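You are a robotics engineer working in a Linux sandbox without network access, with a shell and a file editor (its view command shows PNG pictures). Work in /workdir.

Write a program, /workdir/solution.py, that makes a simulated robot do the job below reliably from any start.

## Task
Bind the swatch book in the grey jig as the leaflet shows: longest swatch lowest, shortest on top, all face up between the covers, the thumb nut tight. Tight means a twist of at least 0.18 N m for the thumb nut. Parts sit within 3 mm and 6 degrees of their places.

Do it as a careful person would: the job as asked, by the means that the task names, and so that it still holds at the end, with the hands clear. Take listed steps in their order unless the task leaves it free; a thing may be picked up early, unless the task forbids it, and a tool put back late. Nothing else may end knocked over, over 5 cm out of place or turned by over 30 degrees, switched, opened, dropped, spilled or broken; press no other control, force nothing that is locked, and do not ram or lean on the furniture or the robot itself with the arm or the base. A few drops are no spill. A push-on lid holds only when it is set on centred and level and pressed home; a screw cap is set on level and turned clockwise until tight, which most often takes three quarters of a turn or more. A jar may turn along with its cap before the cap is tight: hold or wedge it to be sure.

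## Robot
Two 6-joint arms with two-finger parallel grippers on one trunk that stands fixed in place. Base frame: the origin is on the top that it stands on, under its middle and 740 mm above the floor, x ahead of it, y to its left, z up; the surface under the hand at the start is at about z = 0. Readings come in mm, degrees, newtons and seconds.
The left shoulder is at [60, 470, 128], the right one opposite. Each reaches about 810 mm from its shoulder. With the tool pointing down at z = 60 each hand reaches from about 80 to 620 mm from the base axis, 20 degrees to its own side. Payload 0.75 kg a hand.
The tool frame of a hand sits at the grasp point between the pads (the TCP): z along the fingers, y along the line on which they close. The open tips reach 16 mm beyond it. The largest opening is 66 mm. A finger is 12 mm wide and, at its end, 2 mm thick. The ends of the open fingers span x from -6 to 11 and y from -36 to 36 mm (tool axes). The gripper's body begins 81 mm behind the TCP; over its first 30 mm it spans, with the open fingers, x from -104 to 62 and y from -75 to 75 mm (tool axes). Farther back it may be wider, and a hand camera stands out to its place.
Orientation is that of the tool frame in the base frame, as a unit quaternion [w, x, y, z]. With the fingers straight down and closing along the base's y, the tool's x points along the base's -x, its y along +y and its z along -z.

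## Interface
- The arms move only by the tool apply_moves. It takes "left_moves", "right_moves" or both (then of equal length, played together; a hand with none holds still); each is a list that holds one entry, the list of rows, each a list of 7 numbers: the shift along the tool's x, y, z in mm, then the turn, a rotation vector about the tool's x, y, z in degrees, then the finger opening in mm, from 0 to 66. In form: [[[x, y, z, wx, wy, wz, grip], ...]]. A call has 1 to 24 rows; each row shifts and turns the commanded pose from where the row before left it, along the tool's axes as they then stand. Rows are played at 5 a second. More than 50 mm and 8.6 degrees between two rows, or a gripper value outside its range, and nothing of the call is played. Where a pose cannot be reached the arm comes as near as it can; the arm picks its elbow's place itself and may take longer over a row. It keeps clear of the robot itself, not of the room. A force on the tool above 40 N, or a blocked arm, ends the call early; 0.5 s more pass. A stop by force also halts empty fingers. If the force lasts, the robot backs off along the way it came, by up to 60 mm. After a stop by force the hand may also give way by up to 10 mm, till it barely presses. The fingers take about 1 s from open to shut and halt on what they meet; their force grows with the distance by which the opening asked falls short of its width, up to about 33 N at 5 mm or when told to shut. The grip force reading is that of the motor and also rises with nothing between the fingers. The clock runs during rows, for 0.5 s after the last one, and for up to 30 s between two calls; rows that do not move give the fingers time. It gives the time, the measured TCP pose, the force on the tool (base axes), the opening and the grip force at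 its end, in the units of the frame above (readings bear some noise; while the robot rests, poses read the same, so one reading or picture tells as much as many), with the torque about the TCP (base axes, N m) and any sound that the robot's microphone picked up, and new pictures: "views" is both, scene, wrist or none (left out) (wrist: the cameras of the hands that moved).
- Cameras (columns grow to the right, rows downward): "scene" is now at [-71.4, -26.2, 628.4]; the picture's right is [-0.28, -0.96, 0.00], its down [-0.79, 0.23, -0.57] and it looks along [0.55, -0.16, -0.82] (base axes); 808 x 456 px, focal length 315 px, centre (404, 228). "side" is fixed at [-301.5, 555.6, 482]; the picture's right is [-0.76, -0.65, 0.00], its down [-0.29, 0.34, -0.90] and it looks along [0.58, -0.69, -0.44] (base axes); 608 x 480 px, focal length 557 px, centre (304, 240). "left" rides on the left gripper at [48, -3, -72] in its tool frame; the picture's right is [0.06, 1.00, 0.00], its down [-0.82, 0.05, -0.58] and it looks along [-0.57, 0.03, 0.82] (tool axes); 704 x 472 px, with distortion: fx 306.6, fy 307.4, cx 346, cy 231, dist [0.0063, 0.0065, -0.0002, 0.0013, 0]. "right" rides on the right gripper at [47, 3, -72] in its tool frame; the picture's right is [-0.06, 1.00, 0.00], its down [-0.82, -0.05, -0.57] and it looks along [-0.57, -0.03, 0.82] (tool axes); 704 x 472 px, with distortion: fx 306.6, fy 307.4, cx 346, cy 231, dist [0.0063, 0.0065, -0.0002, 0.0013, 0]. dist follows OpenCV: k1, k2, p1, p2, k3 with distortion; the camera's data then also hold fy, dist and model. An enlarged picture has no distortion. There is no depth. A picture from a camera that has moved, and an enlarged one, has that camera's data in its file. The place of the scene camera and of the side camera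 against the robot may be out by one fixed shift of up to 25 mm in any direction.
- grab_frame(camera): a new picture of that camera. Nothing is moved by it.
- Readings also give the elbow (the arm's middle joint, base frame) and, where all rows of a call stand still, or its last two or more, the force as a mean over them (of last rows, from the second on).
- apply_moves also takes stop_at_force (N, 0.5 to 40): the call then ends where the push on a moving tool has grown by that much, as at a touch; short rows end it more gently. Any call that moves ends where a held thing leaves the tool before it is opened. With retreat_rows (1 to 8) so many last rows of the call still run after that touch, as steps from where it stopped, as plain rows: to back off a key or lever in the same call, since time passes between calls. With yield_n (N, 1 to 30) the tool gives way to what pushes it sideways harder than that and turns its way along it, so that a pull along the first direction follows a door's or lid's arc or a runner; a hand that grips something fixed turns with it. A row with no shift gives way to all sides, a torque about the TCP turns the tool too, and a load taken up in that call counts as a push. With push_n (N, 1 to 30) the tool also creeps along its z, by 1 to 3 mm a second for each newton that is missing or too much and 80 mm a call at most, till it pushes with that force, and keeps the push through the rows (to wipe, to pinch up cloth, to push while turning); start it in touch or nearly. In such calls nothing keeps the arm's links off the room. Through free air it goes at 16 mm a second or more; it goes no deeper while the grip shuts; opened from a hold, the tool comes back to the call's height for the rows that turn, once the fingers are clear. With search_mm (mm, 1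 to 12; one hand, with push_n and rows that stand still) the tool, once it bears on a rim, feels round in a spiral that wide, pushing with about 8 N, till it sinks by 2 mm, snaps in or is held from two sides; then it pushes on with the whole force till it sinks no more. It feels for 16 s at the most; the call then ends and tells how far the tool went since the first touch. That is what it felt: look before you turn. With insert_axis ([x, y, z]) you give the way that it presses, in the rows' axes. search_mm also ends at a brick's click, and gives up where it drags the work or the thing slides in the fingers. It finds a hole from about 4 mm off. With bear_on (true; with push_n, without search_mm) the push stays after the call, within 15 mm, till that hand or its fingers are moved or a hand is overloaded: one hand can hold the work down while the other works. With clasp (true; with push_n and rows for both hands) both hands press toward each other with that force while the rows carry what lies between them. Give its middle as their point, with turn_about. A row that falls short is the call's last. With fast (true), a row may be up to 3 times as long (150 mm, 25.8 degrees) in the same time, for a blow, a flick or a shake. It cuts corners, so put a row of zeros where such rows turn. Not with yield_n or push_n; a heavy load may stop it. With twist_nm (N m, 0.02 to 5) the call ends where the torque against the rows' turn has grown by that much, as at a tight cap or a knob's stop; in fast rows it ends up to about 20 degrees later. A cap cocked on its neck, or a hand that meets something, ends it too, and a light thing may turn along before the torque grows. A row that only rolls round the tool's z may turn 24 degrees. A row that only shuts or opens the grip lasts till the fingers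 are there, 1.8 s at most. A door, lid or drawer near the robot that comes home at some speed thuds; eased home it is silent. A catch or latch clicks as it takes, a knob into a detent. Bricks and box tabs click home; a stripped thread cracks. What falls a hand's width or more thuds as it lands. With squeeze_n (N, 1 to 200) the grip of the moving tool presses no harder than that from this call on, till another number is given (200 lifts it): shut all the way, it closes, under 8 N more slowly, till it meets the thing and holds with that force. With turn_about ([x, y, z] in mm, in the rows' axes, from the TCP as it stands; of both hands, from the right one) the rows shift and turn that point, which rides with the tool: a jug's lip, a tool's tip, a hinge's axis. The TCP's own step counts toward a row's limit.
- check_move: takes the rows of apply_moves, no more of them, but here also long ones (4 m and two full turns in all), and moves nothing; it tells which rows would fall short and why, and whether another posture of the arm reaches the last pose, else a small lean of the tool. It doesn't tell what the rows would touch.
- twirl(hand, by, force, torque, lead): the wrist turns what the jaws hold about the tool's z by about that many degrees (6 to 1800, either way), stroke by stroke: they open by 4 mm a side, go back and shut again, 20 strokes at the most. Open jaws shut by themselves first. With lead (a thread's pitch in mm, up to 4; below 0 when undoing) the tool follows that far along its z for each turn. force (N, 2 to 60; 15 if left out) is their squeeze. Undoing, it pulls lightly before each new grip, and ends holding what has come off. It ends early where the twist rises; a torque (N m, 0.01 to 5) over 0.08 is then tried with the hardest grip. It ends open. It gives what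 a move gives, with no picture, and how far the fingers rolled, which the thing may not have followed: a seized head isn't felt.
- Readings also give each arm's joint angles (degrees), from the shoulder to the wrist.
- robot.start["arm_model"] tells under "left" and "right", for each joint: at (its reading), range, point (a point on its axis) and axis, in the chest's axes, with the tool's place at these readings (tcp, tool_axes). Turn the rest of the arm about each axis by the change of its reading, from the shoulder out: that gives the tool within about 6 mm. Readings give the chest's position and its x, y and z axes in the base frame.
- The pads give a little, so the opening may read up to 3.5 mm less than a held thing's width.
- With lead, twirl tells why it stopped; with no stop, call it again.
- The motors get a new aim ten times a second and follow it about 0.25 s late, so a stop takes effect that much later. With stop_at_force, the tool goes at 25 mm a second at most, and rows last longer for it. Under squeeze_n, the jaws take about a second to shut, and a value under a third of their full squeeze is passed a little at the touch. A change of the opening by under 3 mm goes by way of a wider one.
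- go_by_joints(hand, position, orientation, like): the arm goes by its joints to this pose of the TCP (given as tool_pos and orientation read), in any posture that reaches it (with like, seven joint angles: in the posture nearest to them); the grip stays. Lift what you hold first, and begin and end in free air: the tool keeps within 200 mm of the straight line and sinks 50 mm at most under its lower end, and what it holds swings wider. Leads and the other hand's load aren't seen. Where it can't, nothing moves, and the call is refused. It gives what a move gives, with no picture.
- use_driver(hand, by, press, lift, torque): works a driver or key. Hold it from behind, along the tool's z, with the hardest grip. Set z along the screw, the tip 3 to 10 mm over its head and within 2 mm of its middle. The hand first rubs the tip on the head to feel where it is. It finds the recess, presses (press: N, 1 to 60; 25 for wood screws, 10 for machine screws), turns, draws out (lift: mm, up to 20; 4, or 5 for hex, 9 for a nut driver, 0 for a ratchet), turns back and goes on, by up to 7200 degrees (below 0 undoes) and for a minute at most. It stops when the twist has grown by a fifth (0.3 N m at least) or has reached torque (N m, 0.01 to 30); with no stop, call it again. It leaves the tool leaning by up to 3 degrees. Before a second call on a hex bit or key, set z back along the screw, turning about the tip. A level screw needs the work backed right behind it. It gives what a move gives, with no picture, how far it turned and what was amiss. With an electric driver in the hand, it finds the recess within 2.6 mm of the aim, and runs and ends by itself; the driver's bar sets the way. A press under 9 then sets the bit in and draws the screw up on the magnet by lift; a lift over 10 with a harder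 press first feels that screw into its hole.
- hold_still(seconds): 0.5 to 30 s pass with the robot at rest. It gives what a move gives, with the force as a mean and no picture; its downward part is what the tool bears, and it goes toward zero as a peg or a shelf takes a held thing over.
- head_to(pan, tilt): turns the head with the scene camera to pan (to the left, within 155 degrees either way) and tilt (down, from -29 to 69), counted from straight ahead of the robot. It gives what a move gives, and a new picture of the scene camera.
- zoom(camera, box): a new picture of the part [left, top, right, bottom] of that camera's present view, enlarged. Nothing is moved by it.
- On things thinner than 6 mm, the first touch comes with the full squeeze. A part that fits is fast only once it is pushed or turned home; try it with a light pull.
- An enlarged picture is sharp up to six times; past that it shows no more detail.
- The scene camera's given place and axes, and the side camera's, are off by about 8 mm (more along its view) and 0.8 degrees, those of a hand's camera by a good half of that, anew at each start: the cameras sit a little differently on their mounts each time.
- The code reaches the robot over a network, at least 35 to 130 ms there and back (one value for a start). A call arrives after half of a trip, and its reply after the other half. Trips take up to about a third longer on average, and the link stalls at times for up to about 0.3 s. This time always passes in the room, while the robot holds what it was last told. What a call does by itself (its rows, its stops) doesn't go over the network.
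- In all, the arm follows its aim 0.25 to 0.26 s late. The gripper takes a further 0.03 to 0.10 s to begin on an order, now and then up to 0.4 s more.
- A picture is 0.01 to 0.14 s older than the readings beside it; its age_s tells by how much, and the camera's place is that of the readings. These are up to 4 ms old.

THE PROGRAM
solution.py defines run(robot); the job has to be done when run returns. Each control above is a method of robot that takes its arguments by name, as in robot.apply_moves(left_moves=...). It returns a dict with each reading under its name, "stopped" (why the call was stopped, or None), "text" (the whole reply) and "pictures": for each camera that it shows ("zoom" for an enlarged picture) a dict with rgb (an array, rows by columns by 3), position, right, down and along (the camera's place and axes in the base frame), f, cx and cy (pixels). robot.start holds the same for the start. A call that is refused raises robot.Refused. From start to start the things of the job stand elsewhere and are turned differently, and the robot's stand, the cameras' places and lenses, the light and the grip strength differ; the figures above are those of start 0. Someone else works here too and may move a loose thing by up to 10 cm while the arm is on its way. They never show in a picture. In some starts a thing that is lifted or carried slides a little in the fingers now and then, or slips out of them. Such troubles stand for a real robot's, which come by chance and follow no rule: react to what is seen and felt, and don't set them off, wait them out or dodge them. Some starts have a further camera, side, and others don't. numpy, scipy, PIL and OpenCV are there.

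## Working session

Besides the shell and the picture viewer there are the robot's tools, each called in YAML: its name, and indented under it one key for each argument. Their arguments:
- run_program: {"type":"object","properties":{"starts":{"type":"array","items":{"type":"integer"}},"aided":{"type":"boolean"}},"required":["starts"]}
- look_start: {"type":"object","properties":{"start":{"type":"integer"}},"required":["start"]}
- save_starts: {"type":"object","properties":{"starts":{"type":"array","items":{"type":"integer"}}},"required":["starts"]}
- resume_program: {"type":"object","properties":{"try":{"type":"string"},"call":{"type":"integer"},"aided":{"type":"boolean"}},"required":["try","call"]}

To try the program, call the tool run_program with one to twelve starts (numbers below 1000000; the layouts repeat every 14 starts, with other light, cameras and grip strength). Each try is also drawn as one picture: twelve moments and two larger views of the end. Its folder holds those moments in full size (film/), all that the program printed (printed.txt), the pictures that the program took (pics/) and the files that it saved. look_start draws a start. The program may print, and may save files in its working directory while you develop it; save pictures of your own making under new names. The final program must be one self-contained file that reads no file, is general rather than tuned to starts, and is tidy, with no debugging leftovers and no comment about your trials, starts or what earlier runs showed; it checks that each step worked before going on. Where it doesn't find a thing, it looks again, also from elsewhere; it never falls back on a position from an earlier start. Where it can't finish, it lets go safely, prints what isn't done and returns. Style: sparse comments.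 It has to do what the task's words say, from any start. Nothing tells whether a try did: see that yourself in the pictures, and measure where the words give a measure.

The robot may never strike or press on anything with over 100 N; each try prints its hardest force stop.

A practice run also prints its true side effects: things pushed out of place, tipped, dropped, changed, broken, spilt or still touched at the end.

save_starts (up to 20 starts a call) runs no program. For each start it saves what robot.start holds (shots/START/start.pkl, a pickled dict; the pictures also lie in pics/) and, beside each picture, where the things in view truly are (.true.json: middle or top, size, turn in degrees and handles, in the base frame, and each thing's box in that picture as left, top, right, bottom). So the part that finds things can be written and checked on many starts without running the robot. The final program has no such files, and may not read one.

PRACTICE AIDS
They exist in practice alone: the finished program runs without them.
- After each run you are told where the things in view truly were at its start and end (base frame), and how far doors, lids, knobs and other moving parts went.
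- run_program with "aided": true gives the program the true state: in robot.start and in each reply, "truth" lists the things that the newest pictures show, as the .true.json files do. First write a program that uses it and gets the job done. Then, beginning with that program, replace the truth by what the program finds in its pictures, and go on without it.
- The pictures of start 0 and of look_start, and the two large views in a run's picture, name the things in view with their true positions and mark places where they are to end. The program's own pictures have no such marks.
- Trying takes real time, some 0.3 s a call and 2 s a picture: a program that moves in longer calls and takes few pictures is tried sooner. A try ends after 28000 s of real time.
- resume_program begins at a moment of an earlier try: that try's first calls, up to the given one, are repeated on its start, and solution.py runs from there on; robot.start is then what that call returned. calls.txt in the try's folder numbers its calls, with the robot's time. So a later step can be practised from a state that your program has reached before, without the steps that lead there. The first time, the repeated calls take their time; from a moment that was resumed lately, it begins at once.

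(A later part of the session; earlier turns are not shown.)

```bash
cd /workdir/dev; cat src/g_job.py; cat h.py build.py
```

```text
class Binder:
    STAND_OFF, CRUISE = 46, 105
    VANTAGES = [(0, 0, 52), (-110, 0, 48), (90, 0, 56)]
    LOOKOUTS = [(0, 0, 0), (15, 0, 25), (-15, 10, -10)]

    def __init__(self, robot):
        self.robot = robot
        self.hands = [Hand(robot, 'left'), Hand(robot, 'right')]
        self.jig = self.plan = self.cards = self.nut = self.fitter = None
        self.camera_lift = self.surveys = 0
        self.post = np.zeros(2)
        self.height = RAIL_TOP

    def survey(self):
        """Maps the table from the head, each time with the head and the arms placed differently."""
        forward, pan, tilt = self.VANTAGES[self.surveys % len(self.VANTAGES)]
        self.surveys += 1
        for hand in self.hands:
            hand.park(forward)
        scene = Shot(self.robot.head_to(pan=pan, tilt=tilt)['pictures']['scene'])
        shots = []
        for xs in ((40, 370), (300, 660)):
            for ys in ((-640, 30), (-30, 640)):
                uv = scene.pixels(np.eye(4), block(xs, ys, [RAIL_TOP]))
                box = np.r_[np.maximum(uv.min(0), 0), np.minimum(uv.max(0), scene.rgb.shape[1::-1])]
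                shots.append(Shot(self.robot.zoom(camera='scene', box=[int(v) for v in box])['pictures']['zoom']))
        if self.jig is None:
            fit = Plan(shots).find_jig()
            if fit is None:
                raise Trouble('the jig is not to be seen')
            self.jig, self.camera_lift = shift(*fit.pose[:2, 3], 0, yaw_of(fit.pose)), -fit.pose[2, 3]
        for shot in shots:
            shot.pose[2, 3] += self.camera_lift
        self.plan = Plan(shots)
        self.cards = [(length, pose) for length, pose in self.plan.find_cards() if not over(self.jig, pose)]
        if self.height > RAIL_TOP:
            self.cards += [(length, pose) for length, pose in Plan(shots, self.height).find_cards()
                           if over(self.jig, pose) and norm((pose - self.jig)[:2, 3]) > 12]
        if self.nut is None:
            self.nut = next(iter(self.plan.find_nuts()), None)

    def prepare(self):
        for hand in self.hands:
            hand.calibrate()
        self.jig = None
        self.survey()
        for hand in self.hands:
            self.call_on(hand)
            hand.jig = self.jig
            hand.travel(hand.within_reach(self.jig @ shift(-120, 0, 130) @ DOWN))
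            hand.see_jig(hand.shot(), [20, 20, 10, 2.5, 2.5, 3])
            hand.offset = shift(*(hand.jig[:3, 3] - self.jig[:3, 3]))
            hand.pitch = next((pitch for pitch, least in ((0, 42), (10, 42), (20, 28))
                               if self.ease_at_jig(hand, CARDS[1], pitch) > least), None)
            if hand.pitch is not None:
                hand.travel(self.stand_off(hand, CARDS[1]), within=3)
                hand.see_jig(hand.shot(), [6, 6, 6, 1, 1, 1])

    def call_on(self, hand):
        for other in self.hands:
            if other is not hand:
                other.park()

    def nearest(self):
        return max(self.hands, key=lambda hand: hand.side * self.jig[1, 3])

    def whereabouts(self, part, missed):
        """The likeliest place of a part on the map, leaving places where it was missed for last."""
        if part is BACK:
            places = self.plan.find_back_cover()
        elif part is NUT:
            places = [pose for pose in self.plan.find_nuts() if self.nut is None or norm((pose - self.nut)[:2, 3]) < 300]
        else:
            places = [pose for length, pose in sorted(self.cards, key=lambda card: abs(card[0] - part.length))
                      if abs(length - part.length) < 18]
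        if not places:
            raise Trouble('the %s is not to be seen' % part.name)
        return min(places, key=lambda pose: sum(norm((pose - miss)[:2, 3]) < 15 for miss in missed))

    def facing(self, hand, part, pose):
        """The nut is round: the hand takes it so that its body points away from the back of the table."""
        if part is not NUT:
            return pose
        return shift(*pose[:3, 3], hand.side * np.interp(pose[0, 3], [250, 420], [-60, 70]))

    def ease_at(self, hand, part, pose, pitch):
        tool = self.facing(hand, part, hand.offset @ pose) @ part.grasp(pitch)
        return hand.ease(tool, shift(z=80) @ tool)

    def ease_at_jig(self, hand, part, pitch):
        return hand.ease(*(hand.jig @ shift(z=z) @ part.grasp(pitch) for z in (RAIL_TOP, POST_TOP + 25)))

    def way_for(self, part, pose):
        """The hand and its pitch to take a part with, and whether it reaches the jig that way too."""
        ways = []
        for hand in self.hands:
            for pitch in (0, 10, 20, 30, -15):
                ease = self.ease_at(hand, part, pose, pitch)
                onward = min(ease, self.ease_at_jig(hand, part, pitch)) if hand.pitch is not None else 0
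                direct = onward > 24 and 0 <= pitch <= 20
                ease = onward if direct else ease
                if ease:
                    ways.append((100 * direct + min(ease, 42) + 0.05 * ease - 0.5 * abs(pitch), hand, pitch, direct))
        if not ways:
            raise Trouble('the %s is out of reach' % part.name)
        return max(ways, key=lambda way: way[0])[1:]

    def look_for(self, hand, part, place, looks):
        """The part's pose as the hand's camera shows it, from another side on each new look."""
        self.call_on(hand)
        guess = self.facing(hand, part, hand.offset @ place)
        hand.travel(hand.within_reach(levelled(guess) @ shift(*self.LOOKOUTS[looks % len(self.LOOKOUTS)]) @ part.lookout))
        fit = hand.see(part, guess, [18, 18, 5 if part is NUT else 10, 2.5, 2.5, 4], wider=[22, 22, 18, 10, 8, 6])
        if part is NUT:
            return fit.pose
        if not part.is_whole_in(fit):
            raise Trouble('this is not the %s' % part.name)
        return hand.level_on(fit.pose) if tilt_of(fit.pose) < 4 else fit.pose

    def set_aside(self, hand):
        """Lays the held part on the bare table where the hand nearer the jig can take it. Returns that place."""
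        part, taker = hand.part, self.nearest()
        with suppress(Trouble):
            hand.see_held([2, 2, 2, 2, 3, 1.5])
        hand.check_hold()
        for spot in self.plan.bare_spots(part)[:600]:
            tool = self.facing(hand, part, hand.offset @ spot) @ inv(hand.held)
            if min(hand.ease(tool, shift(z=80) @ tool), self.ease_at(taker, part, spot, taker.pitch)) > 35:
                break
        else:
            raise Trouble('there is no room to lay the %s down' % part.name)
        hand.travel(shift(z=70) @ tool)
        hand.goto(shift(z=20) @ tool, within=4)
        hand.sink(shift(z=0 if part is NUT else 1.5) @ tool, within=3, press=7)
        hand.let_go()
        hand.rise(self.CRUISE)
        return spot

    def stand_off(self, hand, part):
        return hand.jig @ shift(-self.STAND_OFF, 0, POST_TOP + part.thickness) @ part.grasp(hand.pitch)

    def carrying(self, hand, x, y, bottom):
        """The tool's pose that holds the part level with its underside at this height."""
        return hand.jig @ shift(x, y, bottom + hand.part.thickness) @ inv(hand.held)

    def carried(self, hand):
        """Where the middle of the underside of the held part's hole is, in the jig's frame."""
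        return act(inv(hand.jig) @ hand.pose @ hand.held, [0, 0, -hand.part.thickness])

    def threaded(self, hand):
        *aside, bottom = self.carried(hand)
        return norm(aside - self.post) < 7 and bottom < (WALL_TOP - 3 if hand.part is BACK else POST_TOP - 2.5)

    def bring_down(self, hand, place, bottom, **options):
        hole = act(hand.held, [0, 0, -hand.part.thickness])
        return hand.sink(self.carrying(hand, *place, bottom), hole, **options)

    def nudge(self, hand, forward):
        hand.move(shift(*forward * hand.jig[:3, 0]) @ hand.pose, step=8, learn=False)

    def see_post(self, hand, shot):
        fit = locate(shot, hand.jig @ shift(*self.post / 2, POST_TOP), tip_shape, [2.5, 2, 0, 0, 0, 0],
                     gaps=(1.5, 1, 0.7, 0.5), count=400)
        x, y = (inv(hand.jig) @ fit.pose)[:2, 3]
        if fit.support() > 0.75 and fit.outline.seen.mean() > 0.45 and -4.5 < x < 2.2 and abs(y) < 2.5:
            self.post = np.array([x, y])

    def hover(self, hand):
        """Measures the held part and the jig in one picture, then holds the part right over its place."""
        hand.lean = hand.jig_lean
        if hand.miss(self.carrying(hand, -self.STAND_OFF, 0, POST_TOP)) > 60:
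            hand.travel(self.carrying(hand, -self.STAND_OFF, 0, POST_TOP + 16))
        self.fitter = hand
        for _ in range(4):
            hand.goto(self.carrying(hand, -self.STAND_OFF, 0, POST_TOP))
            shot = hand.see_held([3, 1, 2, 2, 3, 1])
            if hand.miss(self.carrying(hand, -self.STAND_OFF, 0, POST_TOP)) < 3.5:
                break
        shot.hide(hand.pose @ hand.held, hand.part.solid)
        hand.update_jig(shot)
        if hand.part is not BACK:
            self.see_post(hand, shot)
        x, y = (-2.5, 0) if hand.part is BACK else self.post
        hand.goto(*(self.carrying(hand, along, y, POST_TOP + 18) for along in (-self.STAND_OFF, x)), within=4)
        hand.see_held([1, 0.5, 1, 0.7, 1.5, 0.7])
        self.bring_down(hand, (x, y), POST_TOP + 4, within=0.6)
        return x, y

    def put_in(self, hand):
        """Brings the held part down over the post's tip, or the back cover between the walls."""
        for _ in range(4):
            place = self.hover(hand)
            self.bring_down(hand, place, WALL_TOP - 9 if hand.part is BACK else POST_TOP - 7, within=3, press=8)
            hand.see_held([1, 0.5, 2.5, 1, 4, 1])
            if hand.part is NUT and not self.threaded(hand):
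                hand.feel()
                hand.see_held([1, 0.5, 2.5, 1, 4, 1])
            if self.threaded(hand):
                return
            hand.goto(shift(z=15) @ hand.pose, self.carrying(hand, -self.STAND_OFF, 0, POST_TOP + 14), within=6)
        raise Trouble('the %s does not go in' % hand.part.name)

    def lower(self, hand):
        """Takes the held card down between the walls until the fingertips almost touch the pile, and lets go."""
        card = hand.part
        for back in (1.5, 3) if card is BACK else (0.3, 1.5, -0.3, 2.5):
            overhang = -act(inv(hand.held), TIPS)[:, 2].min() - card.thickness
            floor = self.height + (2 if card is BACK else np.clip(overhang + 1, 1.5, 3 if card is FRONT else 5))
            self.bring_down(hand, [-back, 0], floor, within=1.5, press=7)
            hand.see_held([1, 0.5, 2.5, 1, 4, 1])
            if self.carried(hand)[2] < min(floor + 3, WALL_TOP - 0.5):
                break
            hand.move(self.carrying(hand, -back, 0, self.carried(hand)[2] + 4), step=8, learn=False)
        if card is BACK:  # its tail only drops behind the rail's end stop once its head is at the wall
            self.nudge(hand, 4 - self.carried(hand)[0])
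        hand.let_go()

    def inspect(self, hand, card):
        """The card's pose in the jig, or None if it is not there."""
        hand.rise(self.CRUISE - 10)
        hand.travel(self.stand_off(hand, card), within=2.5)
        shot = hand.shot()
        hand.see_jig(shot, [3, 3, 3, 0.5, 0.5, 0.5])
        try:
            fit = hand.see(card, hand.jig @ shift(z=self.height + card.thickness), [1.5, 1.5, 3, 1, 2, 1.5], shot,
                           wider=[7, 7, 18, 5, 9, 12])
        except Trouble:
            return None
        self.see_post(hand, shot)
        pose = inv(hand.jig) @ fit.pose
        return pose if pose[2, 3] - card.thickness > self.height - 2.3 else None

    def settle(self, hand, card):
        """Lowers the card onto the pile and takes it again until it lies flat and square. False if it is not there."""
        for tries in range(4):
            if hand.part:
                self.lower(hand)
            pose = self.inspect(hand, card)
            if pose is None:
                return False
            gap, aside = pose[2, 3] - card.thickness - self.height, act(pose, [-60, 0, 0])[1]
            rides = card is BACK and untwist(pose)[4] > 0.3 + 0.3 * tries
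            if max(norm(pose[:2, 3]), abs(aside)) < 2.4 + 0.4 * tries and gap < 2 and tilt_of(pose) < 2 and not rides:
                self.height += card.thickness + 0.17
                return True
            hand.seize(card, hand.jig @ pose, hand.pitch)
            if self.threaded(hand):
                hand.move(self.carrying(hand, -0.3, 0, min(self.carried(hand)[2] + 10, POST_TOP - 8)), step=8)
            else:
                hand.rise(self.CRUISE + 10)
                self.put_in(hand)
        raise Trouble('the %s does not lie square' % card.name)

    def see_book(self, hand):
        """The poses in the jig of the whole pile and, were it turned like the front cover, of the pile again."""
        hand.rise(self.CRUISE)
        hand.travel(hand.within_reach(hand.jig @ shift(-135, 0, 125) @ DOWN))
        shot = hand.shot()
        hand.see_jig(shot, [4, 4, 4, 1, 1, 1])
        book = locate(shot, hand.jig, book_shape, [2.5, 0.7, 0.7, 0, 0, 2.5], gaps=(3, 2, 1.4, 1), rate=crispness)
        if book.support() < 0.4:
            raise Trouble('the book does not show in the jig')
        shot.hide(book.pose @ shift(z=TOPS[-1] + NUT.thickness), NUT.solid)
        cover = FRONT.find(shot, book.pose @ shift(z=TOPS[-1]), [1, 1, 1.5, 0.5, 1, 25])
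        if cover.support(SIDES, TAIL_END) < 0.6:
            raise Trouble('the front cover does not show on the book')
        return inv(hand.jig) @ book.pose, inv(hand.jig) @ cover.pose @ shift(z=-TOPS[-1])

    def pinch(self, hand, book, x, z):
        """Takes the pile by its sides with the fingertips at this place, and pushes it home along the jig's middle."""
        grasp = shift(x, 0, z) @ twist([0, 0, 0, 0, -hand.pitch, 0]) @ DOWN @ shift(*-TIPS.mean(0))
        hand.goto(hand.jig @ book @ shift(z=TOPS[-1] + 12 - z) @ grasp, within=3)
        hand.update_jig(hand.shot())
        if hand.sink(hand.jig @ book @ grasp, TIPS.mean(0), within=1.5, press=7):
            hand.set_grip(0)
            hand.move(hand.jig @ shift(3, 0, book[2, 3]) @ grasp, step=8, learn=False)
            along, _, height = act(inv(hand.jig) @ hand.pose, TIPS.mean(0))
            hand.sink(hand.jig @ shift(along - x, 0, height - z) @ grasp, TIPS.mean(0), within=0.7)
            hand.let_go()
        hand.rise(self.CRUISE)

    def square_up(self, loose):
        """Lines the pile up with the jig. Returns whether the front cover had to be turned by itself."""
        hand, turned = self.nearest(), False
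        self.call_on(hand)
        for squeezes in range(6):
            book, cover = self.see_book(hand)
            off = max(1 - book[0, 3], *np.abs(act(book, [[0, 0, 0], [-80, 0, 0]])[:, 1]))
            if abs(yaw_of(inv(book) @ cover)) > 3.5:
                self.pinch(hand, cover, -45, TOPS[-2] + 1)
                turned = True
            elif squeezes and off < 1.1 + 0.25 * squeezes:
                return turned
            else:
                self.pinch(hand, book, -100, RAIL_TOP + 2)
                if loose:  # the fingers bear at their tips, so the upper cards need a squeeze of their own
                    self.pinch(hand, np.eye(4), -52, TOPS[5])
        raise Trouble('the book does not lie square in the jig')

    def take_hold(self, hand, nut, spare):
        """Lets the nut go, turns the hand back to within so much of its stop and grips anew. Returns the nut's pose."""
        hand.part = None
        hand.set_grip(46)
        grasp, pads = shift(*nut[:3, 3], yaw_of(hand.pose @ DOWN)) @ NUT.grasp(), (0, 0, 10)
        if hand.pose[2, 3] < grasp[2, 3] - 3:
            hand.goto(shift(z=8) @ grasp)
        hand.roll(spare - hand.roll_left(-1))
        nut = hand.see(NUT, shift(*nut[:3, 3], yaw_of(hand.pose @ DOWN)), [2, 2, 3], wider=[6, 6, 6]).pose
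        grasp = nut @ NUT.grasp()
        for _ in range(3):
            if hand.miss(grasp) > 3.5 or hand.pose[2, 3] < grasp[2, 3] - 2:
                hand.goto(shift(z=8) @ grasp)
            hand.sink(grasp, pads, within=1.2)
            if norm((act(hand.pose, pads) - act(grasp, pads))[:2]) < 1.6 and hand.pose[2, 3] > grasp[2, 3] - 2:
                break
        hand.set_grip(0)
        if not hand.holds(NUT):
            raise Trouble('the fingers missed the thumb nut')
        return nut

    def screw(self, hand):
        """Runs the nut down stroke by stroke and tightens it till the twist has twice stopped the hand.
        False if the nut is not on the post."""
        def resists(angle, step, twist_nm):
            return not hand.roll(angle, step, twist_nm=twist_nm) and 'torque' in hand.reply['stopped']

        if hand.part:
            nut = hand.pose @ hand.held
            resists(min(hand.roll_left(1), 90), 14, 0.1)
        else:
            nut = hand.jig @ shift(*self.post, self.height + 3 + NUT.thickness)
            hand.travel(nut @ shift(z=30) @ NUT.grasp())
            try:
                nut = hand.see(NUT, nut, [5, 5, 5]).pose
            except Trouble:
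                return False
        levels, seats, stops, home = [0.28, 0.28, 0.26, 0.24, 0.22, 0.21], 0, 0, None
        for _ in range(20):
            nut = self.take_hold(hand, nut, 35 if seats else 0)
            along, _, top = (inv(hand.jig) @ nut)[:3, 3]
            home = along if home is None else home
            if along < home - 2.5:  # the strokes have walked the book out of the jig
                self.nudge(hand, home - along)
                nut = shift(*(home - along) * hand.jig[:3, 0]) @ nut
            if seats < (1 if top - NUT.thickness < self.height + 3 else 3):
                seats = seats + 1 if resists(hand.roll_left(1), 14, 0.1) else 0
                continue
            stops += resists(60, 3, levels.pop(0))
            if stops == 2 or not levels:
                break
        hand.let_go()
        hand.rise(self.CRUISE + 15)
        if not stops:
            raise Trouble('the thumb nut does not get tight')
        return True

    def recover(self):
        """Frees the hands after a mishap. Returns the place where a held part was laid down, if any."""
        place = None
        for hand in self.hands:
            with suppress(Trouble):
                if hand.part and hand.holds(hand.part) and not self.threaded(hand):
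                    hand.rise(self.CRUISE)
                    place, self.fitter = self.set_aside(hand), None
            hand.let_go()
            with suppress(Trouble):
                hand.rise(self.CRUISE)
        return place

    def add(self, part):
        """Finds a part and fits it, starting afresh after whatever goes wrong."""
        self.fitter, place, missed, stale = None, None, [], False
        for _ in range(10):
            try:
                if self.fitter is None:
                    if place is None:
                        if stale:
                            self.survey()
                        place = self.whereabouts(part, missed)
                    missed.append(place)
                    hand, pitch, direct = self.way_for(part, place)
                    pose = self.look_for(hand, part, place, len(missed) - 1)
                    missed.pop()
                    hand.seize(part, pose, pitch)
                    hand.rise(self.CRUISE)
                    if not direct:
                        place = self.set_aside(hand)
                        continue
                    self.put_in(hand)
                if self.screw(self.fitter) if part is NUT else self.settle(self.fitter, part):
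                    return
                self.fitter = None
                raise Trouble('the %s is not in the jig' % part.name)
            except Trouble as trouble:
                print('Trying again:', trouble)
                place, stale = self.recover(), True
        raise Trouble('the %s could not be fitted' % part.name)

    def finish(self):
        """Tightening twists the book; turning its front cover back can in turn ease the nut."""
        for _ in range(3):
            if not self.square_up(False):
                return
            self.screw(self.nearest())
        raise Trouble('the front cover turns along with the nut')

    def persist(self, step, *arguments):
        for left in (2, 1, 0):
            try:
                return step(*arguments)
            except Trouble as trouble:
                if not left:
                    raise
                print('Trying again:', trouble)
                self.recover()


def run(robot):
    binder = Binder(robot)
    undone = CARDS + [NUT]
    try:
        binder.persist(binder.prepare)
        while undone:
            if undone[0] is NUT:
                binder.persist(binder.square_up, True)
            binder.add(undone[0])
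            undone.pop(0)
        binder.persist(binder.finish)
        print('The swatch book is bound.')
    except (Trouble, robot.Refused) as trouble:
        print('Not done: %s. Still to be fitted: %s.' % (trouble, ', '.join(part.name for part in undone) or 'nothing'))
    try:
        binder.recover()
        for hand in binder.hands:
            hand.park()
    except (Trouble, robot.Refused) as trouble:
        print('Could not withdraw:', trouble)
import re, pickle, sys, time, traceback
np.set_printoptions(precision=1, suppress=True, linewidth=200)
LOG, SHOTS, FITS, JOINTS, STATES = [], [], [], [], {}
def log(*a): LOG.append(' '.join(str(x) for x in a))
_print = print
PRINTS = [0]
def print(*a):
    _print(*a); log('PRINT', *a); PRINTS[0] += 1
    if PRINTS[0] == 7: raise RuntimeError('too many')
def caller():
    f, names = sys._getframe(2), []
    while f and len(names) < 2:
        if f.f_code.co_name not in ('locate', 'find', 'sink', 'bring_down', 'see', '<listcomp>', 'wrapped', '<genexpr>'): names.append(f.f_code.co_name)
        f = f.f_back
    return '/'.join(names[::-1])
_fit = Fit.__init__
BINDER = []
def fit_init(self, shot, guess, shape, spread, start=None):
    _fit(self, shot, guess, shape, spread, start)
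    if not hasattr(shot, 'index'):
        shot.index = len(SHOTS)
        SHOTS.append(cv2.imencode('.png', shot.rgb.clip(0, 255).astype(np.uint8), [cv2.IMWRITE_PNG_COMPRESSION, 1])[1])
    what = getattr(getattr(shape, '__self__', None), 'name', shape.__name__)
    meta = dict(pose=shot.pose.copy(), f=shot.f, centre=shot.centre, dist=shot.dist, clear=np.packbits(shot.clear), size=shot.clear.shape)
    FITS.append((caller(), what, shot.index, meta, guess, spread, self.pose))
    if 'find_' not in caller(): log('  #%d' % (len(FITS) - 1), caller(), what, untwist(self.pose), 'd', untwist(inv(guess) @ self.pose), 'sup', [round(float(self.support(p)), 2) for p in np.unique(self.outline.parts)])
Fit.__init__ = fit_init
CALLS = [0]
class Counting:
    def __init__(self, robot): self._r = robot
    def __getattr__(self, name):
        v = getattr(self._r, name)
        if not callable(v) or name == 'Refused': return v
        def wrapped(**k):
            CALLS[0] += 1
            if CALLS[0] > 1500: raise RuntimeError('too long')
            r = v(**k)
            if 'push_n' in k or 'stop_at_force' in k: log('  FEEL', [l for l in r['text'].split('\n') if not re.match(r'(left|right|chest|head|t:)', l)])
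            if k.get('twist_nm'): log('  TWIST', k['twist_nm'], [r[n + '_moment'] for n in ('left', 'right') if n + '_moves' in k])
            if r.get('stopped'): log('  STOPPED', name, r['stopped'])
            if name not in ('apply_moves', 'grab_frame', 'zoom', 'head_to'): log('  ', name, k, r['text'][-300:].replace('\n', ' | '))
            elif 'sound' in r['text'] or 'heard' in r['text']: log('  SOUND', [l for l in r['text'].split('\n') if 'sound' in l or 'heard' in l])
            return r
        return wrapped
_move = Arm.move
def move(self, *targets, **k):
    q0, aim0, sag0 = self.q.copy(), self.aim.copy(), self.sag.copy()
    ok = _move(self, *targets, **k)
    JOINTS.append((self.name, caller(), self.part is not None, q0, aim0, sag0, self.joints_for(targets[-1], margin=-9), self.aim.copy(), self.q.copy(), self.reply['t'], self.reply[self.name + '_wrist_force']))
    if k.get('step', 35) < 20 or not ok:
        extra = ''
        if self.part is not None: extra = 'part %s' % untwist(inv(self.jig) @ self.pose @ self.held)
        log('    mv', caller(), 'miss', (self.pose[:3, 3] - targets[-1][:3, 3]), 'F', self.reply[self.name + '_wrist_force'], 'w', self.width, extra)
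    return ok
Arm.move = move
_sink = Arm.sink
def sink(self, target, point=(0, 0, 0), **k):
    steps, play = [], self.play
    def rec(rows, **o):
        r = play(rows, **o); steps.append(act(self.pose, point) - act(target, point)); return r
    self.play = rec
    steps.append(act(self.pose, point) - act(target, point))
    try: ok = _sink(self, target, point, **k)
    finally: del self.play
    log('    sink', caller(), ok, ' '.join('%.1f,%.1f,%.1f' % tuple(e) for e in steps), 'rot', untwist(self.pose @ inv(target))[3:], 'F', self.reply[self.name + '_wrist_force'], 'elbow %.0f' % self.q[2])
    return ok
Arm.sink = sink
def traced(cls, name):
    inner = getattr(cls, name)
    def wrapped(self, *a, **k):
        log('%s %s call %d t %.0f' % (name, [getattr(x, 'name', '') for x in (self, *a) if hasattr(x, 'name')], CALLS[0], max(h.reply['t'] for h in BINDER[0].hands)))
        if name in ('add', 'screw', 'finish', 'square_up'):
            STATES[CALLS[0]] = pickle.dumps(({n: v for n, v in vars(self).items() if n not in ('robot', 'hands', 'plan', 'fitter')},
                                             [{n: getattr(v, 'name', v) if n == 'part' else v for n, v in vars(h).items() if n not in ('robot', 'reply', 'lens')} for h in self.hands]))
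        try: r = inner(self, *a, **k)
        except Trouble as t:
            log('TROUBLE in', name, t); raise
        if name == 'inspect' and r is not None: log('   IN JIG', untwist(r), 'want z', self.height + a[1].thickness, 'post', self.post)
        if name == 'see_book': log('   BOOK', untwist(r[0]), 'cover', untwist(r[1]))
        if name == 'take_hold': log('   NUT', untwist(inv(a[0].jig) @ r)[:3], 'in tool', (inv(a[0].pose) @ r)[:3, 3], 'w', a[0].width, 'ff', a[0].reply[a[0].name + '_finger_force'])
        if name == 'set_aside': log('   SPOT', untwist(r))
        if name == 'way_for': log('   way', r[0].name, r[1:])
        return r
    setattr(cls, name, wrapped)
for n in ('survey', 'add', 'way_for', 'set_aside', 'hover', 'lower', 'inspect', 'screw', 'recover', 'finish', 'square_up', 'pinch', 'see_book', 'take_hold'):
    if hasattr(Binder, n): traced(Binder, n)
traced(Hand, 'seize')
_init = Binder.__init__
def init(self, robot): _init(self, robot); BINDER[:] = [self]
Binder.__init__ = init
_run = run
def run(robot):
    t0 = time.time()
    try: (globals().get('experiment') or _run)(Counting(robot))
    except Exception:
        log(traceback.format_exc()); print(traceback.format_exc()[-200:])
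    finally:
        log('END real %.0f calls %d' % (time.time() - t0, CALLS[0]))
        open('log.txt', 'w').write('\n'.join(LOG)); pickle.dump((SHOTS, FITS), open('rec.pkl', 'wb')); pickle.dump((JOINTS, STATES), open('more.pkl', 'wb'))

def restore(robot, blob):
    mine, hands = pickle.loads(blob)
    b = Binder.__new__(Binder); vars(b).update(mine); b.robot, b.plan, b.hands, b.fitter = robot, None, [], None
    for v in hands:
        h = Hand.__new__(Hand); vars(h).update(v); h.robot = robot; h.reply = {'t': 0}; h.lens = Shot(dict(rgb=np.zeros((472, 704, 3)), f=306.6, cx=346, cy=231, right=[1, 0, 0], down=[0, 1, 0], along=[0, 0, 1], position=[0, 0, 0]))
        h.part = {p.name: p for p in CARDS + [NUT]}.get(h.part); b.hands.append(h)
    BINDER[:] = [b]
    return b
import glob,sys
src=''.join(open(f).read() for f in sorted(glob.glob('/workdir/dev/src/*.py')))
open('/workdir/dev/S.py','w').write(src)
if len(sys.argv)>1:
    open('/workdir/solution.py','w').write(src+('' if sys.argv[1]=='final' else ''.join('\n\n'+open(f).read() for f in sys.argv[1:])))
```

```bash
cd /workdir; ls runs | tail -30; ls dev; cat dev/dbg.py; cat dev/v.py; cat dev/mk.py; cat dev/ed.py
```

```text
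027_start5
027_start6
027_start7
027_start8
028_start0
028_start1
028_start10
028_start2
028_start7
028_start9
029_start10
029_start11
029_start12
029_start13
029_start2
029_start3
029_start4
029_start5
029_start6
029_start7
029_start8
029_start9
030_start10
030_start12
030_start2
030_start4
031_start11
jigfits.pkl
jigs.pkl
jigviews.pkl
S.py
ba0.py
base0.py
build.py
dbg.py
e1.py
e10.py
e11.py
e12.py
e13.py
e14.py
e2.py
e3.py
e4.py
e5.py
e6.py
e7.py
e8.py
e9.py
ed.py
fing.py
h.py
kin0.py
mk.py
mont.py
src
src_028
t1.py
t10.py
t11.py
t12.py
t13.py
t14.py
t15.py
t16.py
t17.py
t18.py
t19.py
t2.py
t20.py
t21.py
t22.py
t23.py
t24.py
t25.py
t26.py
t27.py
t28.py
t29.py
t3.py
t30.py
t4.py
t5.py
t6.py
t7.py
t8.py
t9.py
v.py
vis0.py
z.py
import sys,pickle,json,glob,os,time; sys.path.insert(0,'/workdir/dev')
from S import *
np.set_printoptions(precision=2,suppress=True,linewidth=200)
def tool_of(r,n):
    w,x,y,z=r[n+'_orientation']; return frame(Rotation.from_quat([x,y,z,w]).as_matrix(),r[n+'_tool_pos'])
def overlay(fits,sc=1,crop=None,label=''):
    fits=fits if isinstance(fits,(list,tuple)) else [fits]
    sh=fits[0].shot; im=sh.rgb.copy(); im[sh.clear==0]=im[sh.clear==0]*.7+[0,0,50]
    im=cv2.resize(im.clip(0,255).astype(np.uint8),None,fx=sc,fy=sc,interpolation=cv2.INTER_CUBIC)
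    for f in fits:
        for u,h in zip(sh.pixels(f.pose,f.outline.points),f.hits):
            if np.abs(u).max()<4000: cv2.circle(im,tuple(int(round(((x+.5)*sc-.5)*16)) for x in u),16,(0,255,0) if h else (255,0,0),-1,cv2.LINE_AA,4)
    if crop: im=im[int(crop[1]*sc):int(crop[3]*sc),int(crop[0]*sc):int(crop[2]*sc)].copy()
    cv2.putText(im,label,(4,16),0,.55,(255,0,255),2)
    return im
def sheet(ims,cols,out='/workdir/pics/m.png',width=1560):
    h=max(i.shape[0] for i in ims); w=max(i.shape[1] for i in ims); rows=-(-len(ims)//cols)
    W=np.zeros((rows*h,cols*w,3),np.uint8)
    for k,i in enumerate(ims): W[k//cols*h:k//cols*h+i.shape[0],k%cols*w:k%cols*w+i.shape[1]]=i
    if W.shape[1]>width: W=cv2.resize(W,None,fx=width/W.shape[1],fy=width/W.shape[1],interpolation=cv2.INTER_AREA)
    cv2.imwrite(out,W[...,::-1])
def starts(): return sorted(map(int,os.listdir('/workdir/shots')))
def start(s): return pickle.load(open(f'/workdir/shots/{s}/start.pkl','rb'))
def truth(s):
    T={}
    for f in glob.glob(f'/workdir/shots/{s}/pics/*.true.json'):
        j=json.load(open(f)); j=j if isinstance(j,list) else j.get('things',j)
        for t in j: T.setdefault(t['name'],t)
    return T
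def recs(run):
    out=[]
    for tag,rgb,v,poses in pickle.load(open(f'/workdir/runs/{run}/rec.pkl','rb')):
        sh=Shot.__new__(Shot); vars(sh).update(v); sh.foreign=None; sh.rgb=rgb.astype(np.float32); out.append((tag,sh,poses))
    return out
def raw(sh,label='',crop=None,sc=1):
    im=sh.rgb.astype(np.uint8)
    if crop: im=im[crop[1]:crop[3],crop[0]:crop[2]]
    im=cv2.resize(im,None,fx=sc,fy=sc,interpolation=cv2.INTER_CUBIC).copy(); cv2.putText(im,label,(4,16),0,.55,(255,0,255),2); return im

def rundir(run): return sorted(glob.glob(f'/workdir/runs/{run}*'))[0] if not os.path.isdir(f'/workdir/runs/{run}') else f'/workdir/runs/{run}'
class Rec:
    def __init__(self,run): self.shots,self.fits=pickle.load(open(rundir(run)+'/rec.pkl','rb'))
    def shot(self,i):
        tag,what,k,m,guess,spread,pose=self.fits[i]
        sh=Shot.__new__(Shot); sh.rgb=cv2.imdecode(self.shots[k],1).astype(np.float32); vars(sh).update(m); sh.foreign=None; sh.clear=np.unpackbits(m['clear'])[:m['size'][0]*m['size'][1]].reshape(m['size']); return sh
    def shape(self,i):
        w=self.fits[i][1]
        return {p.name:p.shape for p in CARDS+[NUT]}.get(w) or globals().get(w) or finger_shape(66)
    def show(self,i,sc=1,crop=None):
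        tag,what,k,m,guess,spread,pose=self.fits[i]
        f=Fit(self.shot(i),pose,self.shape(i),[0]*6); return overlay(f,sc,crop,f'{i} {tag} {what}')
from dbg import *
r=Rec(sys.argv[1]); ims=[r.show(int(i)) for i in sys.argv[2:]]; sheet(ims,2 if len(ims)<=4 else 3)
"""mk.py RUN CALL exp.py : solution.py = core + harness + state + experiment"""
import sys,pickle,subprocess,base64,zlib
sys.path.insert(0,'/workdir/dev')
subprocess.run(['python3','/workdir/dev/build.py'])
from dbg import rundir
_,S=pickle.load(open(rundir(sys.argv[1])+'/more.pkl','rb'))
call=int(sys.argv[2])
if call not in S: print(sorted(S)); sys.exit(1)
open('/tmp/state.py','w').write("import base64,zlib\nBLOB=zlib.decompress(base64.b64decode(%r))\n"%base64.b64encode(zlib.compress(S[call])))
subprocess.run(['python3','/workdir/dev/build.py','/workdir/dev/h.py','/tmp/state.py',sys.argv[3]])
def edit(p,*pairs):
    s=open(p).read()
    for a,b in pairs:
        assert s.count(a)==1,(p,a,s.count(a))
        s=s.replace(a,b)
    open(p,'w').write(s)
```

View /workdir/start0/pics/000_scene.png

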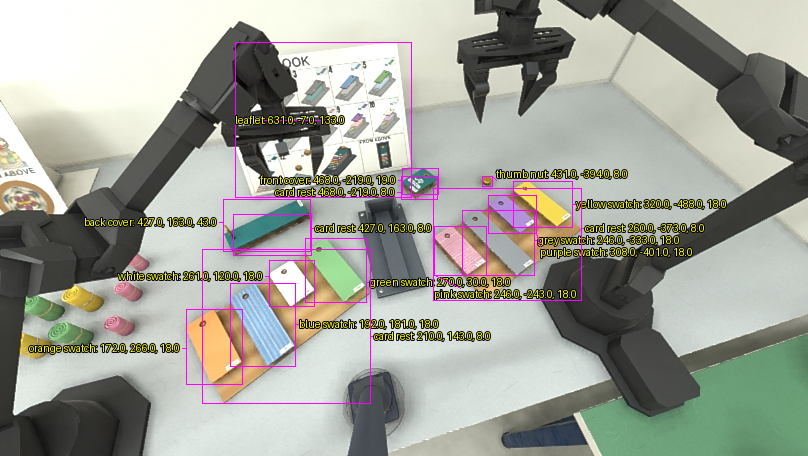

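```bash
cd /workdir/runs; for s in 6 8 11; do echo == $s; grep -n -B12 "not where it was" 029_start$s/log.txt | head -40 | cut -c1-230; done
```

```text
== 6
20-    sink add/seize True 2.6,-0.3,14.6 1.1,0.4,7.3 -0.7,-0.0,2.8 0.7,0.1,0.6 rot [-2.1  0.8 -0.2] F [0.0, 0.1, 1.1] elbow 110
21-hover ['left'] call 34 t 83
22-  #21 hover/see_held back cover [333.4  43.7  80.9  -0.5  -0.6  -4.4] d [-0.6 -0.8 -0.1 -0.1 -0.2 -0.2] sup [0.97, 0.89, 0.0]
23-  #22 update_jig/fit_jig jig_shape [379.2  41.6  -1.   -0.1   0.   -3.9] d [ 0.  -0.6 -0.4 -0.1  0.   0.1] sup [0.4, 0.95]
24-  #23 hover/see_held back cover [376.5  42.6  95.3   0.2   0.6  -3.9] d [-0.1  0.1  0.1  0.1  0.3  0.2] sup [0.99, 0.89, 0.0]
25-    sink put_in/hover True -0.3,0.8,12.3 0.7,-1.4,8.4 0.3,-0.6,3.7 0.4,-0.8,1.3 0.1,0.5,-1.2 rot [0.1 0.3 0. ] F [0.5, 0.1, -0.4] elbow 69
26-    sink add/put_in True 0.1,0.5,23.9 -0.1,-1.4,15.8 -0.3,0.0,8.1 0.4,-0.1,5.4 1.6,1.3,2.8 1.7,1.9,-1.6 rot [0.3 0.6 0.2] F [0.3, 0.8, 0.6] elbow 71
27-  #24 put_in/see_held back cover [378.9  44.   55.9   0.2   0.4  -3.7] d [ 0.2  0.1 -0.2 -0.1 -0.3 -0.1] sup [1.0, 0.89, 0.0]
28-lower ['left'] call 49 t 101
29-    sink settle/lower True 1.1,2.3,29.8 1.2,1.9,21.9 1.1,1.8,13.3 0.7,1.8,6.2 0.9,1.8,2.6 1.4,1.7,-0.0 1.3,1.7,-1.4 0.9,1.9,-2.6 0.8,1.9,-2.9 rot [-1.   1.7  0.6] F [-0.1, 3.5, 3.3] elbow 74
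30-  #25 lower/see_held back cover [378.5  43.6  24.   -0.9   1.2  -3.4] d [-0.4 -0.1  0.8  0.2 -0.6 -0. ] sup [0.9, 0.06, 0.0]
31-  #26 lower/see_held back cover [360.3  44.7  24.4  -1.1   1.2  -3.4] d [-18.6  -0.1   0.6   0.1  -0.6  -0. ] sup [0.96, 0.11, 0.0]
32:TROUBLE in lower the back cover is not where it was
33:PRINT Trying again: the back cover is not where it was
== 8
38-  #27 put_in/see_held back cover [ 371.  -110.9   66.2   -0.9   -8.1   -4.5] d [-1.2 -0.   8.4 -0.5 -8.  -0.1] sup [0.93, 0.89, 0.0]
39-hover ['right'] call 85 t 152
40-  #28 hover/see_held back cover [ 328.6 -107.    81.5   -0.1   -0.8   -5.1] d [-2.2 -0.4  1.7 -0.2 -0.7 -0.2] sup [0.89, 0.89, 0.0]
41-  #29 update_jig/fit_jig jig_shape [ 375.3 -111.3    0.6   -0.5    0.    -4.7] d [ 0.   0.6  1.  -0.3  0.   0.1] sup [1.0, 0.93]
42-  #30 hover/see_held back cover [ 372.7 -111.5   96.5   -0.3    1.    -4.5] d [ 1.9  0.4 -1.5  0.3  0.8  0.3] sup [1.0, 0.94, 0.0]
43-    sink put_in/hover True -0.3,-1.0,11.9 1.9,1.0,8.1 0.6,0.3,3.6 0.6,0.5,1.0 -0.2,0.1,-0.2 rot [0.5 1.3 0.1] F [0.4, 2.2, 0.1] elbow 82
44-    sink add/put_in True -0.2,0.3,24.9 0.3,0.7,16.9 0.2,0.3,8.7 0.4,1.1,5.0 0.9,1.5,4.0 0.5,1.8,1.7 -0.3,1.7,0.0 rot [0.3 1.1 0.3] F [1.3, 3.2, 3.4] elbow 84
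45-  #31 put_in/see_held back cover [ 372.1 -108.6   64.5   -0.7   -3.9   -4.2] d [-0.3  0.3  5.1 -0.4 -5.1  0.2] sup [1.0, 0.89, 0.0]
46-lower ['right'] call 100 t 165
47-    sink settle/lower False -1.4,2.4,36.8 -1.5,1.7,29.2 -0.1,2.3,21.5 0.6,1.9,15.0 1.1,1.9,7.9 1.2,1.6,3.4 1.2,1.6,3.2 1.2,1.7,3.0 rot [-1.  -4.7  0. ] F [-3.9, -4.9, 2.8] elbow 87
48-  #32 lower/see_held back cover [ 374.5 -107.7   26.5   -0.5   -0.6   -3.6] d [-0.2  1.1 -3.7  0.6  4.2  1.1] sup [0.84, 0.33, 0.0]
49-  #33 lower/see_held back cover [ 356.4 -105.5   26.1   -7.5   -0.4   -3.6] d [-18.5   1.8  -2.6  -6.4   4.1   1.3] sup [0.95, 0.22, 0.0]
50:TROUBLE in lower the back cover is not where it was
51:PRINT Trying again: the back cover is not where it was
--
125-  #72 hover/see_held 176 mm swatch [ 328.  -106.    79.7   -0.5    0.5   -4.8] d [-0.5 -0.1  0.6 -0.2  0.2  0.1] sup [1.0, 1.0, 0.0, 1.0]
126-  #73 update_jig/fit_jig jig_shape [ 375.2 -109.6    0.7   -0.3    0.1   -4.6] d [ 0.4  0.2  0.7 -0.2  0.   0.1] sup [1.0, 1.0]
127-  #74 hover/see_post tip_shape [ 375.6 -110.1   75.7   -0.3    0.1   -4.6] d [ 0.1 -0.7  0.  -0.   0.  -0. ] sup [1.0]
128-  #75 hover/see_held 176 mm swatch [ 376.1 -110.    96.2    0.     0.3   -4.7] d [ 0.6  0.1 -0.7  0.2  0.1 -0. ] sup [1.0, 1.0, 0.0, 1.0]
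129-    sink put_in/hover True 0.5,0.0,12.4 2.0,1.5,9.4 1.2,0.5,4.6 -0.2,-0.3,1.7 -0.9,-0.4,-0.6 -0.7,-0.5,-1.4 0.7,-0.8,-1.5 -0.1,0.4,-1.9 rot [0.2 0.6 0.1] F [-1.6, -0.7, 0.3] elbow 78
130-    sink add/put_in False -0.1,0.5,9.1 0.1,1.0,7.6 -0.1,0.8,4.7 0.2,0.9,4.4 0.2,0.7,2.6 0.5,0.6,1.7 0.4,0.5,1.6 rot [0.4 0.1 0.1] F [-1.0, -1.8, 2.7] elbow 79
131-  #76 put_in/see_held 176 mm swatch [ 375.  -109.6   80.7   -0.9   -3.4   -3.6] d [-0.9 -0.   6.2 -0.8 -3.6  0.8] sup [0.72, 0.22, 0.0, 0.89]
132-hover ['right'] call 255 t 343
133-  #77 hover/see_held 176 mm swatch [ 328.7 -104.5   81.1   -1.2    2.1   -4.3] d [-0.3  0.   0.5 -1.1  2.3  0.6] sup [0.72, 0.17, 0.0, 0.79]
134-  #78 hover/see_held 176 mm swatch [ 329.9 -104.8   80.    -1.     2.    -3.9] d [-0.1  0.   0.3 -0.6  1.8  0.5] sup [0.77, 0.17, 0.0, 0.75]
135-  #79 hover/see_held 176 mm swatch [ 329.2 -105.1   79.4   -0.5    1.6   -3.9] d [ 0.1  0.   0.  -0.2  1.5  0.4] sup [0.78, 0.17, 0.0, 0.71]
136-  #80 hover/see_held 176 mm swatch [ 320.6 -103.6   89.1    2.4    1.8   -6.1] d [-8.6  0.8  9.7  2.7  1.9 -1.8] sup [0.6, 0.94, 0.0, 0.11]
137:TROUBLE in hover the 176 mm swatch is not where it was
138:PRINT Trying again: the 176 mm swatch is not where it was
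139-recover [] call 261 t 347
140-set_aside ['right'] call 262 t 351
141-  #81 set_aside/see_held 176 mm swatch [ 328.7 -105.4   99.2    0.    -2.3   -4.8] d [ 0.3  0.  -0.5  0.6 -2.4 -0.7] sup [0.79, 0.17, 0.0, 0.86]
142-    sink recover/set_aside False 0.4,-0.8,20.0 0.1,0.1,11.2 -0.3,0.2,7.1 -0.2,0.2,7.1 -0.2,0.2,7.0 -0.3,0.0,7.1 rot [ 0.4 -0.1  0.5] F [-0.2, 0.4, 7.2] elbow 109
143-   SPOT [127.6 -78.6   4.    0.    0.   80. ]
144-way_for ['176 mm swatch'] call 272 t 367
145-   way right (0, True)
146-  #82 add/look_for 176 mm swatch [116.9 -93.6  12.6  -0.6   1.2  79.6] d [-10.6  -0.6   8.8   0.3   1.2  -0.4] sup [0.85, 1.0, 0.0, 0.29]
147-seize ['right', '176 mm swatch'] call 274 t 369
148-  #83 add/seize 176 mm swatch [113.7 -87.1  11.7  -1.   -0.2  79.1] d [ 3.6  4.8 -3.3 -0.8  0.5 -0.5] sup [0.73, 1.0, 0.0, 0.18]
149-  #84 add/seize 176 mm swatch [113.8 -86.6  11.4  -1.9   0.3  78.9] d [ 4.2  4.8 -3.7 -1.2  1.4 -0.7] sup [0.73, 1.0, 0.0, 0.18]
== 11
21-hover ['left'] call 35 t 82
22-  #21 hover/see_held back cover [336.7  56.5  77.8  -0.2  -2.5  -2.7] d [ 2.1  0.  -1.1 -0.1 -2.3  0.3] sup [0.97, 0.89, 0.0]
23-  #22 hover/see_held back cover [333.7  55.9  78.    0.    0.1  -2.9] d [ 0.1  0.  -0.1 -0.   0.1  0. ] sup [0.97, 0.89, 0.0]
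24-  #23 update_jig/fit_jig jig_shape [379.5  52.3  -0.8  -0.1   0.   -3.1] d [-0.3 -1.6  0.2 -0.1  0.  -0.1] sup [0.9, 0.95]
25-  #24 hover/see_held back cover [376.6  54.8  96.5   0.1   0.3  -2.9] d [-0.   0.  -0.2 -0.   0.2  0. ] sup [0.99, 0.89, 0.0]
26-    sink put_in/hover True -0.4,2.3,13.3 0.9,-1.3,8.7 -0.3,-0.6,3.8 0.2,-0.6,0.4 -0.3,0.3,-1.8 rot [-0.1  0.4 -0. ] F [1.0, -0.7, 2.2] elbow 71
27-    sink add/put_in True -0.3,0.3,23.3 0.5,0.0,16.0 0.8,-0.4,8.8 0.1,0.7,4.6 0.6,0.8,3.0 0.6,1.1,0.4 rot [-0.2  0.5  0.2] F [1.0, 0.3, 0.0] elbow 73
28-  #25 put_in/see_held back cover [376.6  53.8  59.2  -0.3  -0.6  -2.8] d [-0.8  0.1  1.1  0.  -1.1  0. ] sup [1.0, 0.89, 0.0]
29-lower ['left'] call 52 t 102
30-    sink settle/lower True -1.3,1.4,33.0 -1.3,1.4,23.1 0.4,1.4,14.4 0.6,1.4,7.6 0.8,1.3,0.9 0.4,1.3,0.3 rot [-0.7 -0.6  0.3] F [-1.1, 4.2, 1.5] elbow 76
31-  #26 lower/see_held back cover [378.   53.9  26.7  -1.   -0.8  -2.8] d [-0.3  0.   0.4 -0.2 -0.2  0. ] sup [0.82, 0.17, 0.0]
32-  #27 lower/see_held back cover [360.2  54.8  26.5  -1.   -0.8  -2.8] d [-18.1   0.    0.3  -0.1  -0.2   0. ] sup [0.95, 0.22, 0.0]
33:TROUBLE in lower the back cover is not where it was
34:PRINT Trying again: the back cover is not where it was
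--
256-    sink settle/lower True -0.7,1.2,28.5 0.1,-0.1,23.3 -0.4,1.0,10.7 -0.2,0.6,7.9 0.2,0.7,3.3 0.1,0.8,2.2 0.2,0.7,0.8 rot [-0.7  0.1  0.3] F [0.6, 1.0, 6.6] elbow 72
257-  #128 lower/see_held 140 mm swatch [379.1  54.7  45.8  -0.5  -2.4  -2.6] d [ 0.   0.1  2.5  0.3 -2.5  0.2] sup [1.0, 0.89, 0.0, 0.75]
258-inspect ['left', '140 mm swatch'] call 499 t 688
259-  #129 see_jig/fit_jig jig_shape [379.5  53.7  -1.1  -0.   -0.   -3. ] d [ 0.1  0.1 -0.   0.  -0.   0. ] sup [0.99, 1.0]
260-  #130 settle/inspect 140 mm swatch [379.5  53.   41.8   0.1  -0.4  -2.2] d [ 0.1 -0.8  1.3  0.1 -0.3  0.8] sup [0.95, 0.89, 0.93]
261-  #131 inspect/see_post tip_shape [380.1  53.4  73.9  -0.    0.   -3. ] d [ 0.7 -0.3  0.  -0.   0.  -0. ] sup [0.68]
262-   IN JIG [ 0.1 -0.8 43.   0.1 -0.3  0.8] want z 41.68000000000001 post [0. 0.]
263-add ['128 mm swatch'] call 502 t 691
264-way_for ['128 mm swatch'] call 502 t 691
265-   way left (0, True)
266-  #132 add/look_for 128 mm swatch [291.2 358.7  25.4  -0.3  -0.3 -13.9] d [-24.3 -36.3   6.5  -0.3  -0.3  -3.9] sup [0.44, 0.74, 0.0, 0.07]
267-  #133 add/look_for 128 mm swatch [323.7 389.7 -31.3  -8.1   0.9 -14.4] d [  2.3  -0.2 -50.2  -8.2   0.2  -4.4] sup [1.0, 0.05, 0.63, 0.0]
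268:PRINT Trying again: the 128 mm swatch is not where it was
269-Traceback (most recent call last):
270-  File "solution.py", line 1228, in add
271-    pose = self.look_for(hand, part, place, len(missed) - 1)
272-  File "solution.py", line 959, in look_for
273-    fit = hand.see(part, guess, [18, 18, 5 if part is NUT else 10, 2.5, 2.5, 4], wider=[22, 22, 18, 10, 8, 6])
274-  File "solution.py", line 802, in see
275-    return self.see(part, guess, wider, shot)
276-           ~~~~~~~~^^^^^^^^^^^^^^^^^^^^^^^^^^
277-  File "solution.py", line 801, in see
278:    raise Trouble('the %s is not where it was' % part.name)
279:<run_path>.Trouble: the 128 mm swatch is not where it was
```

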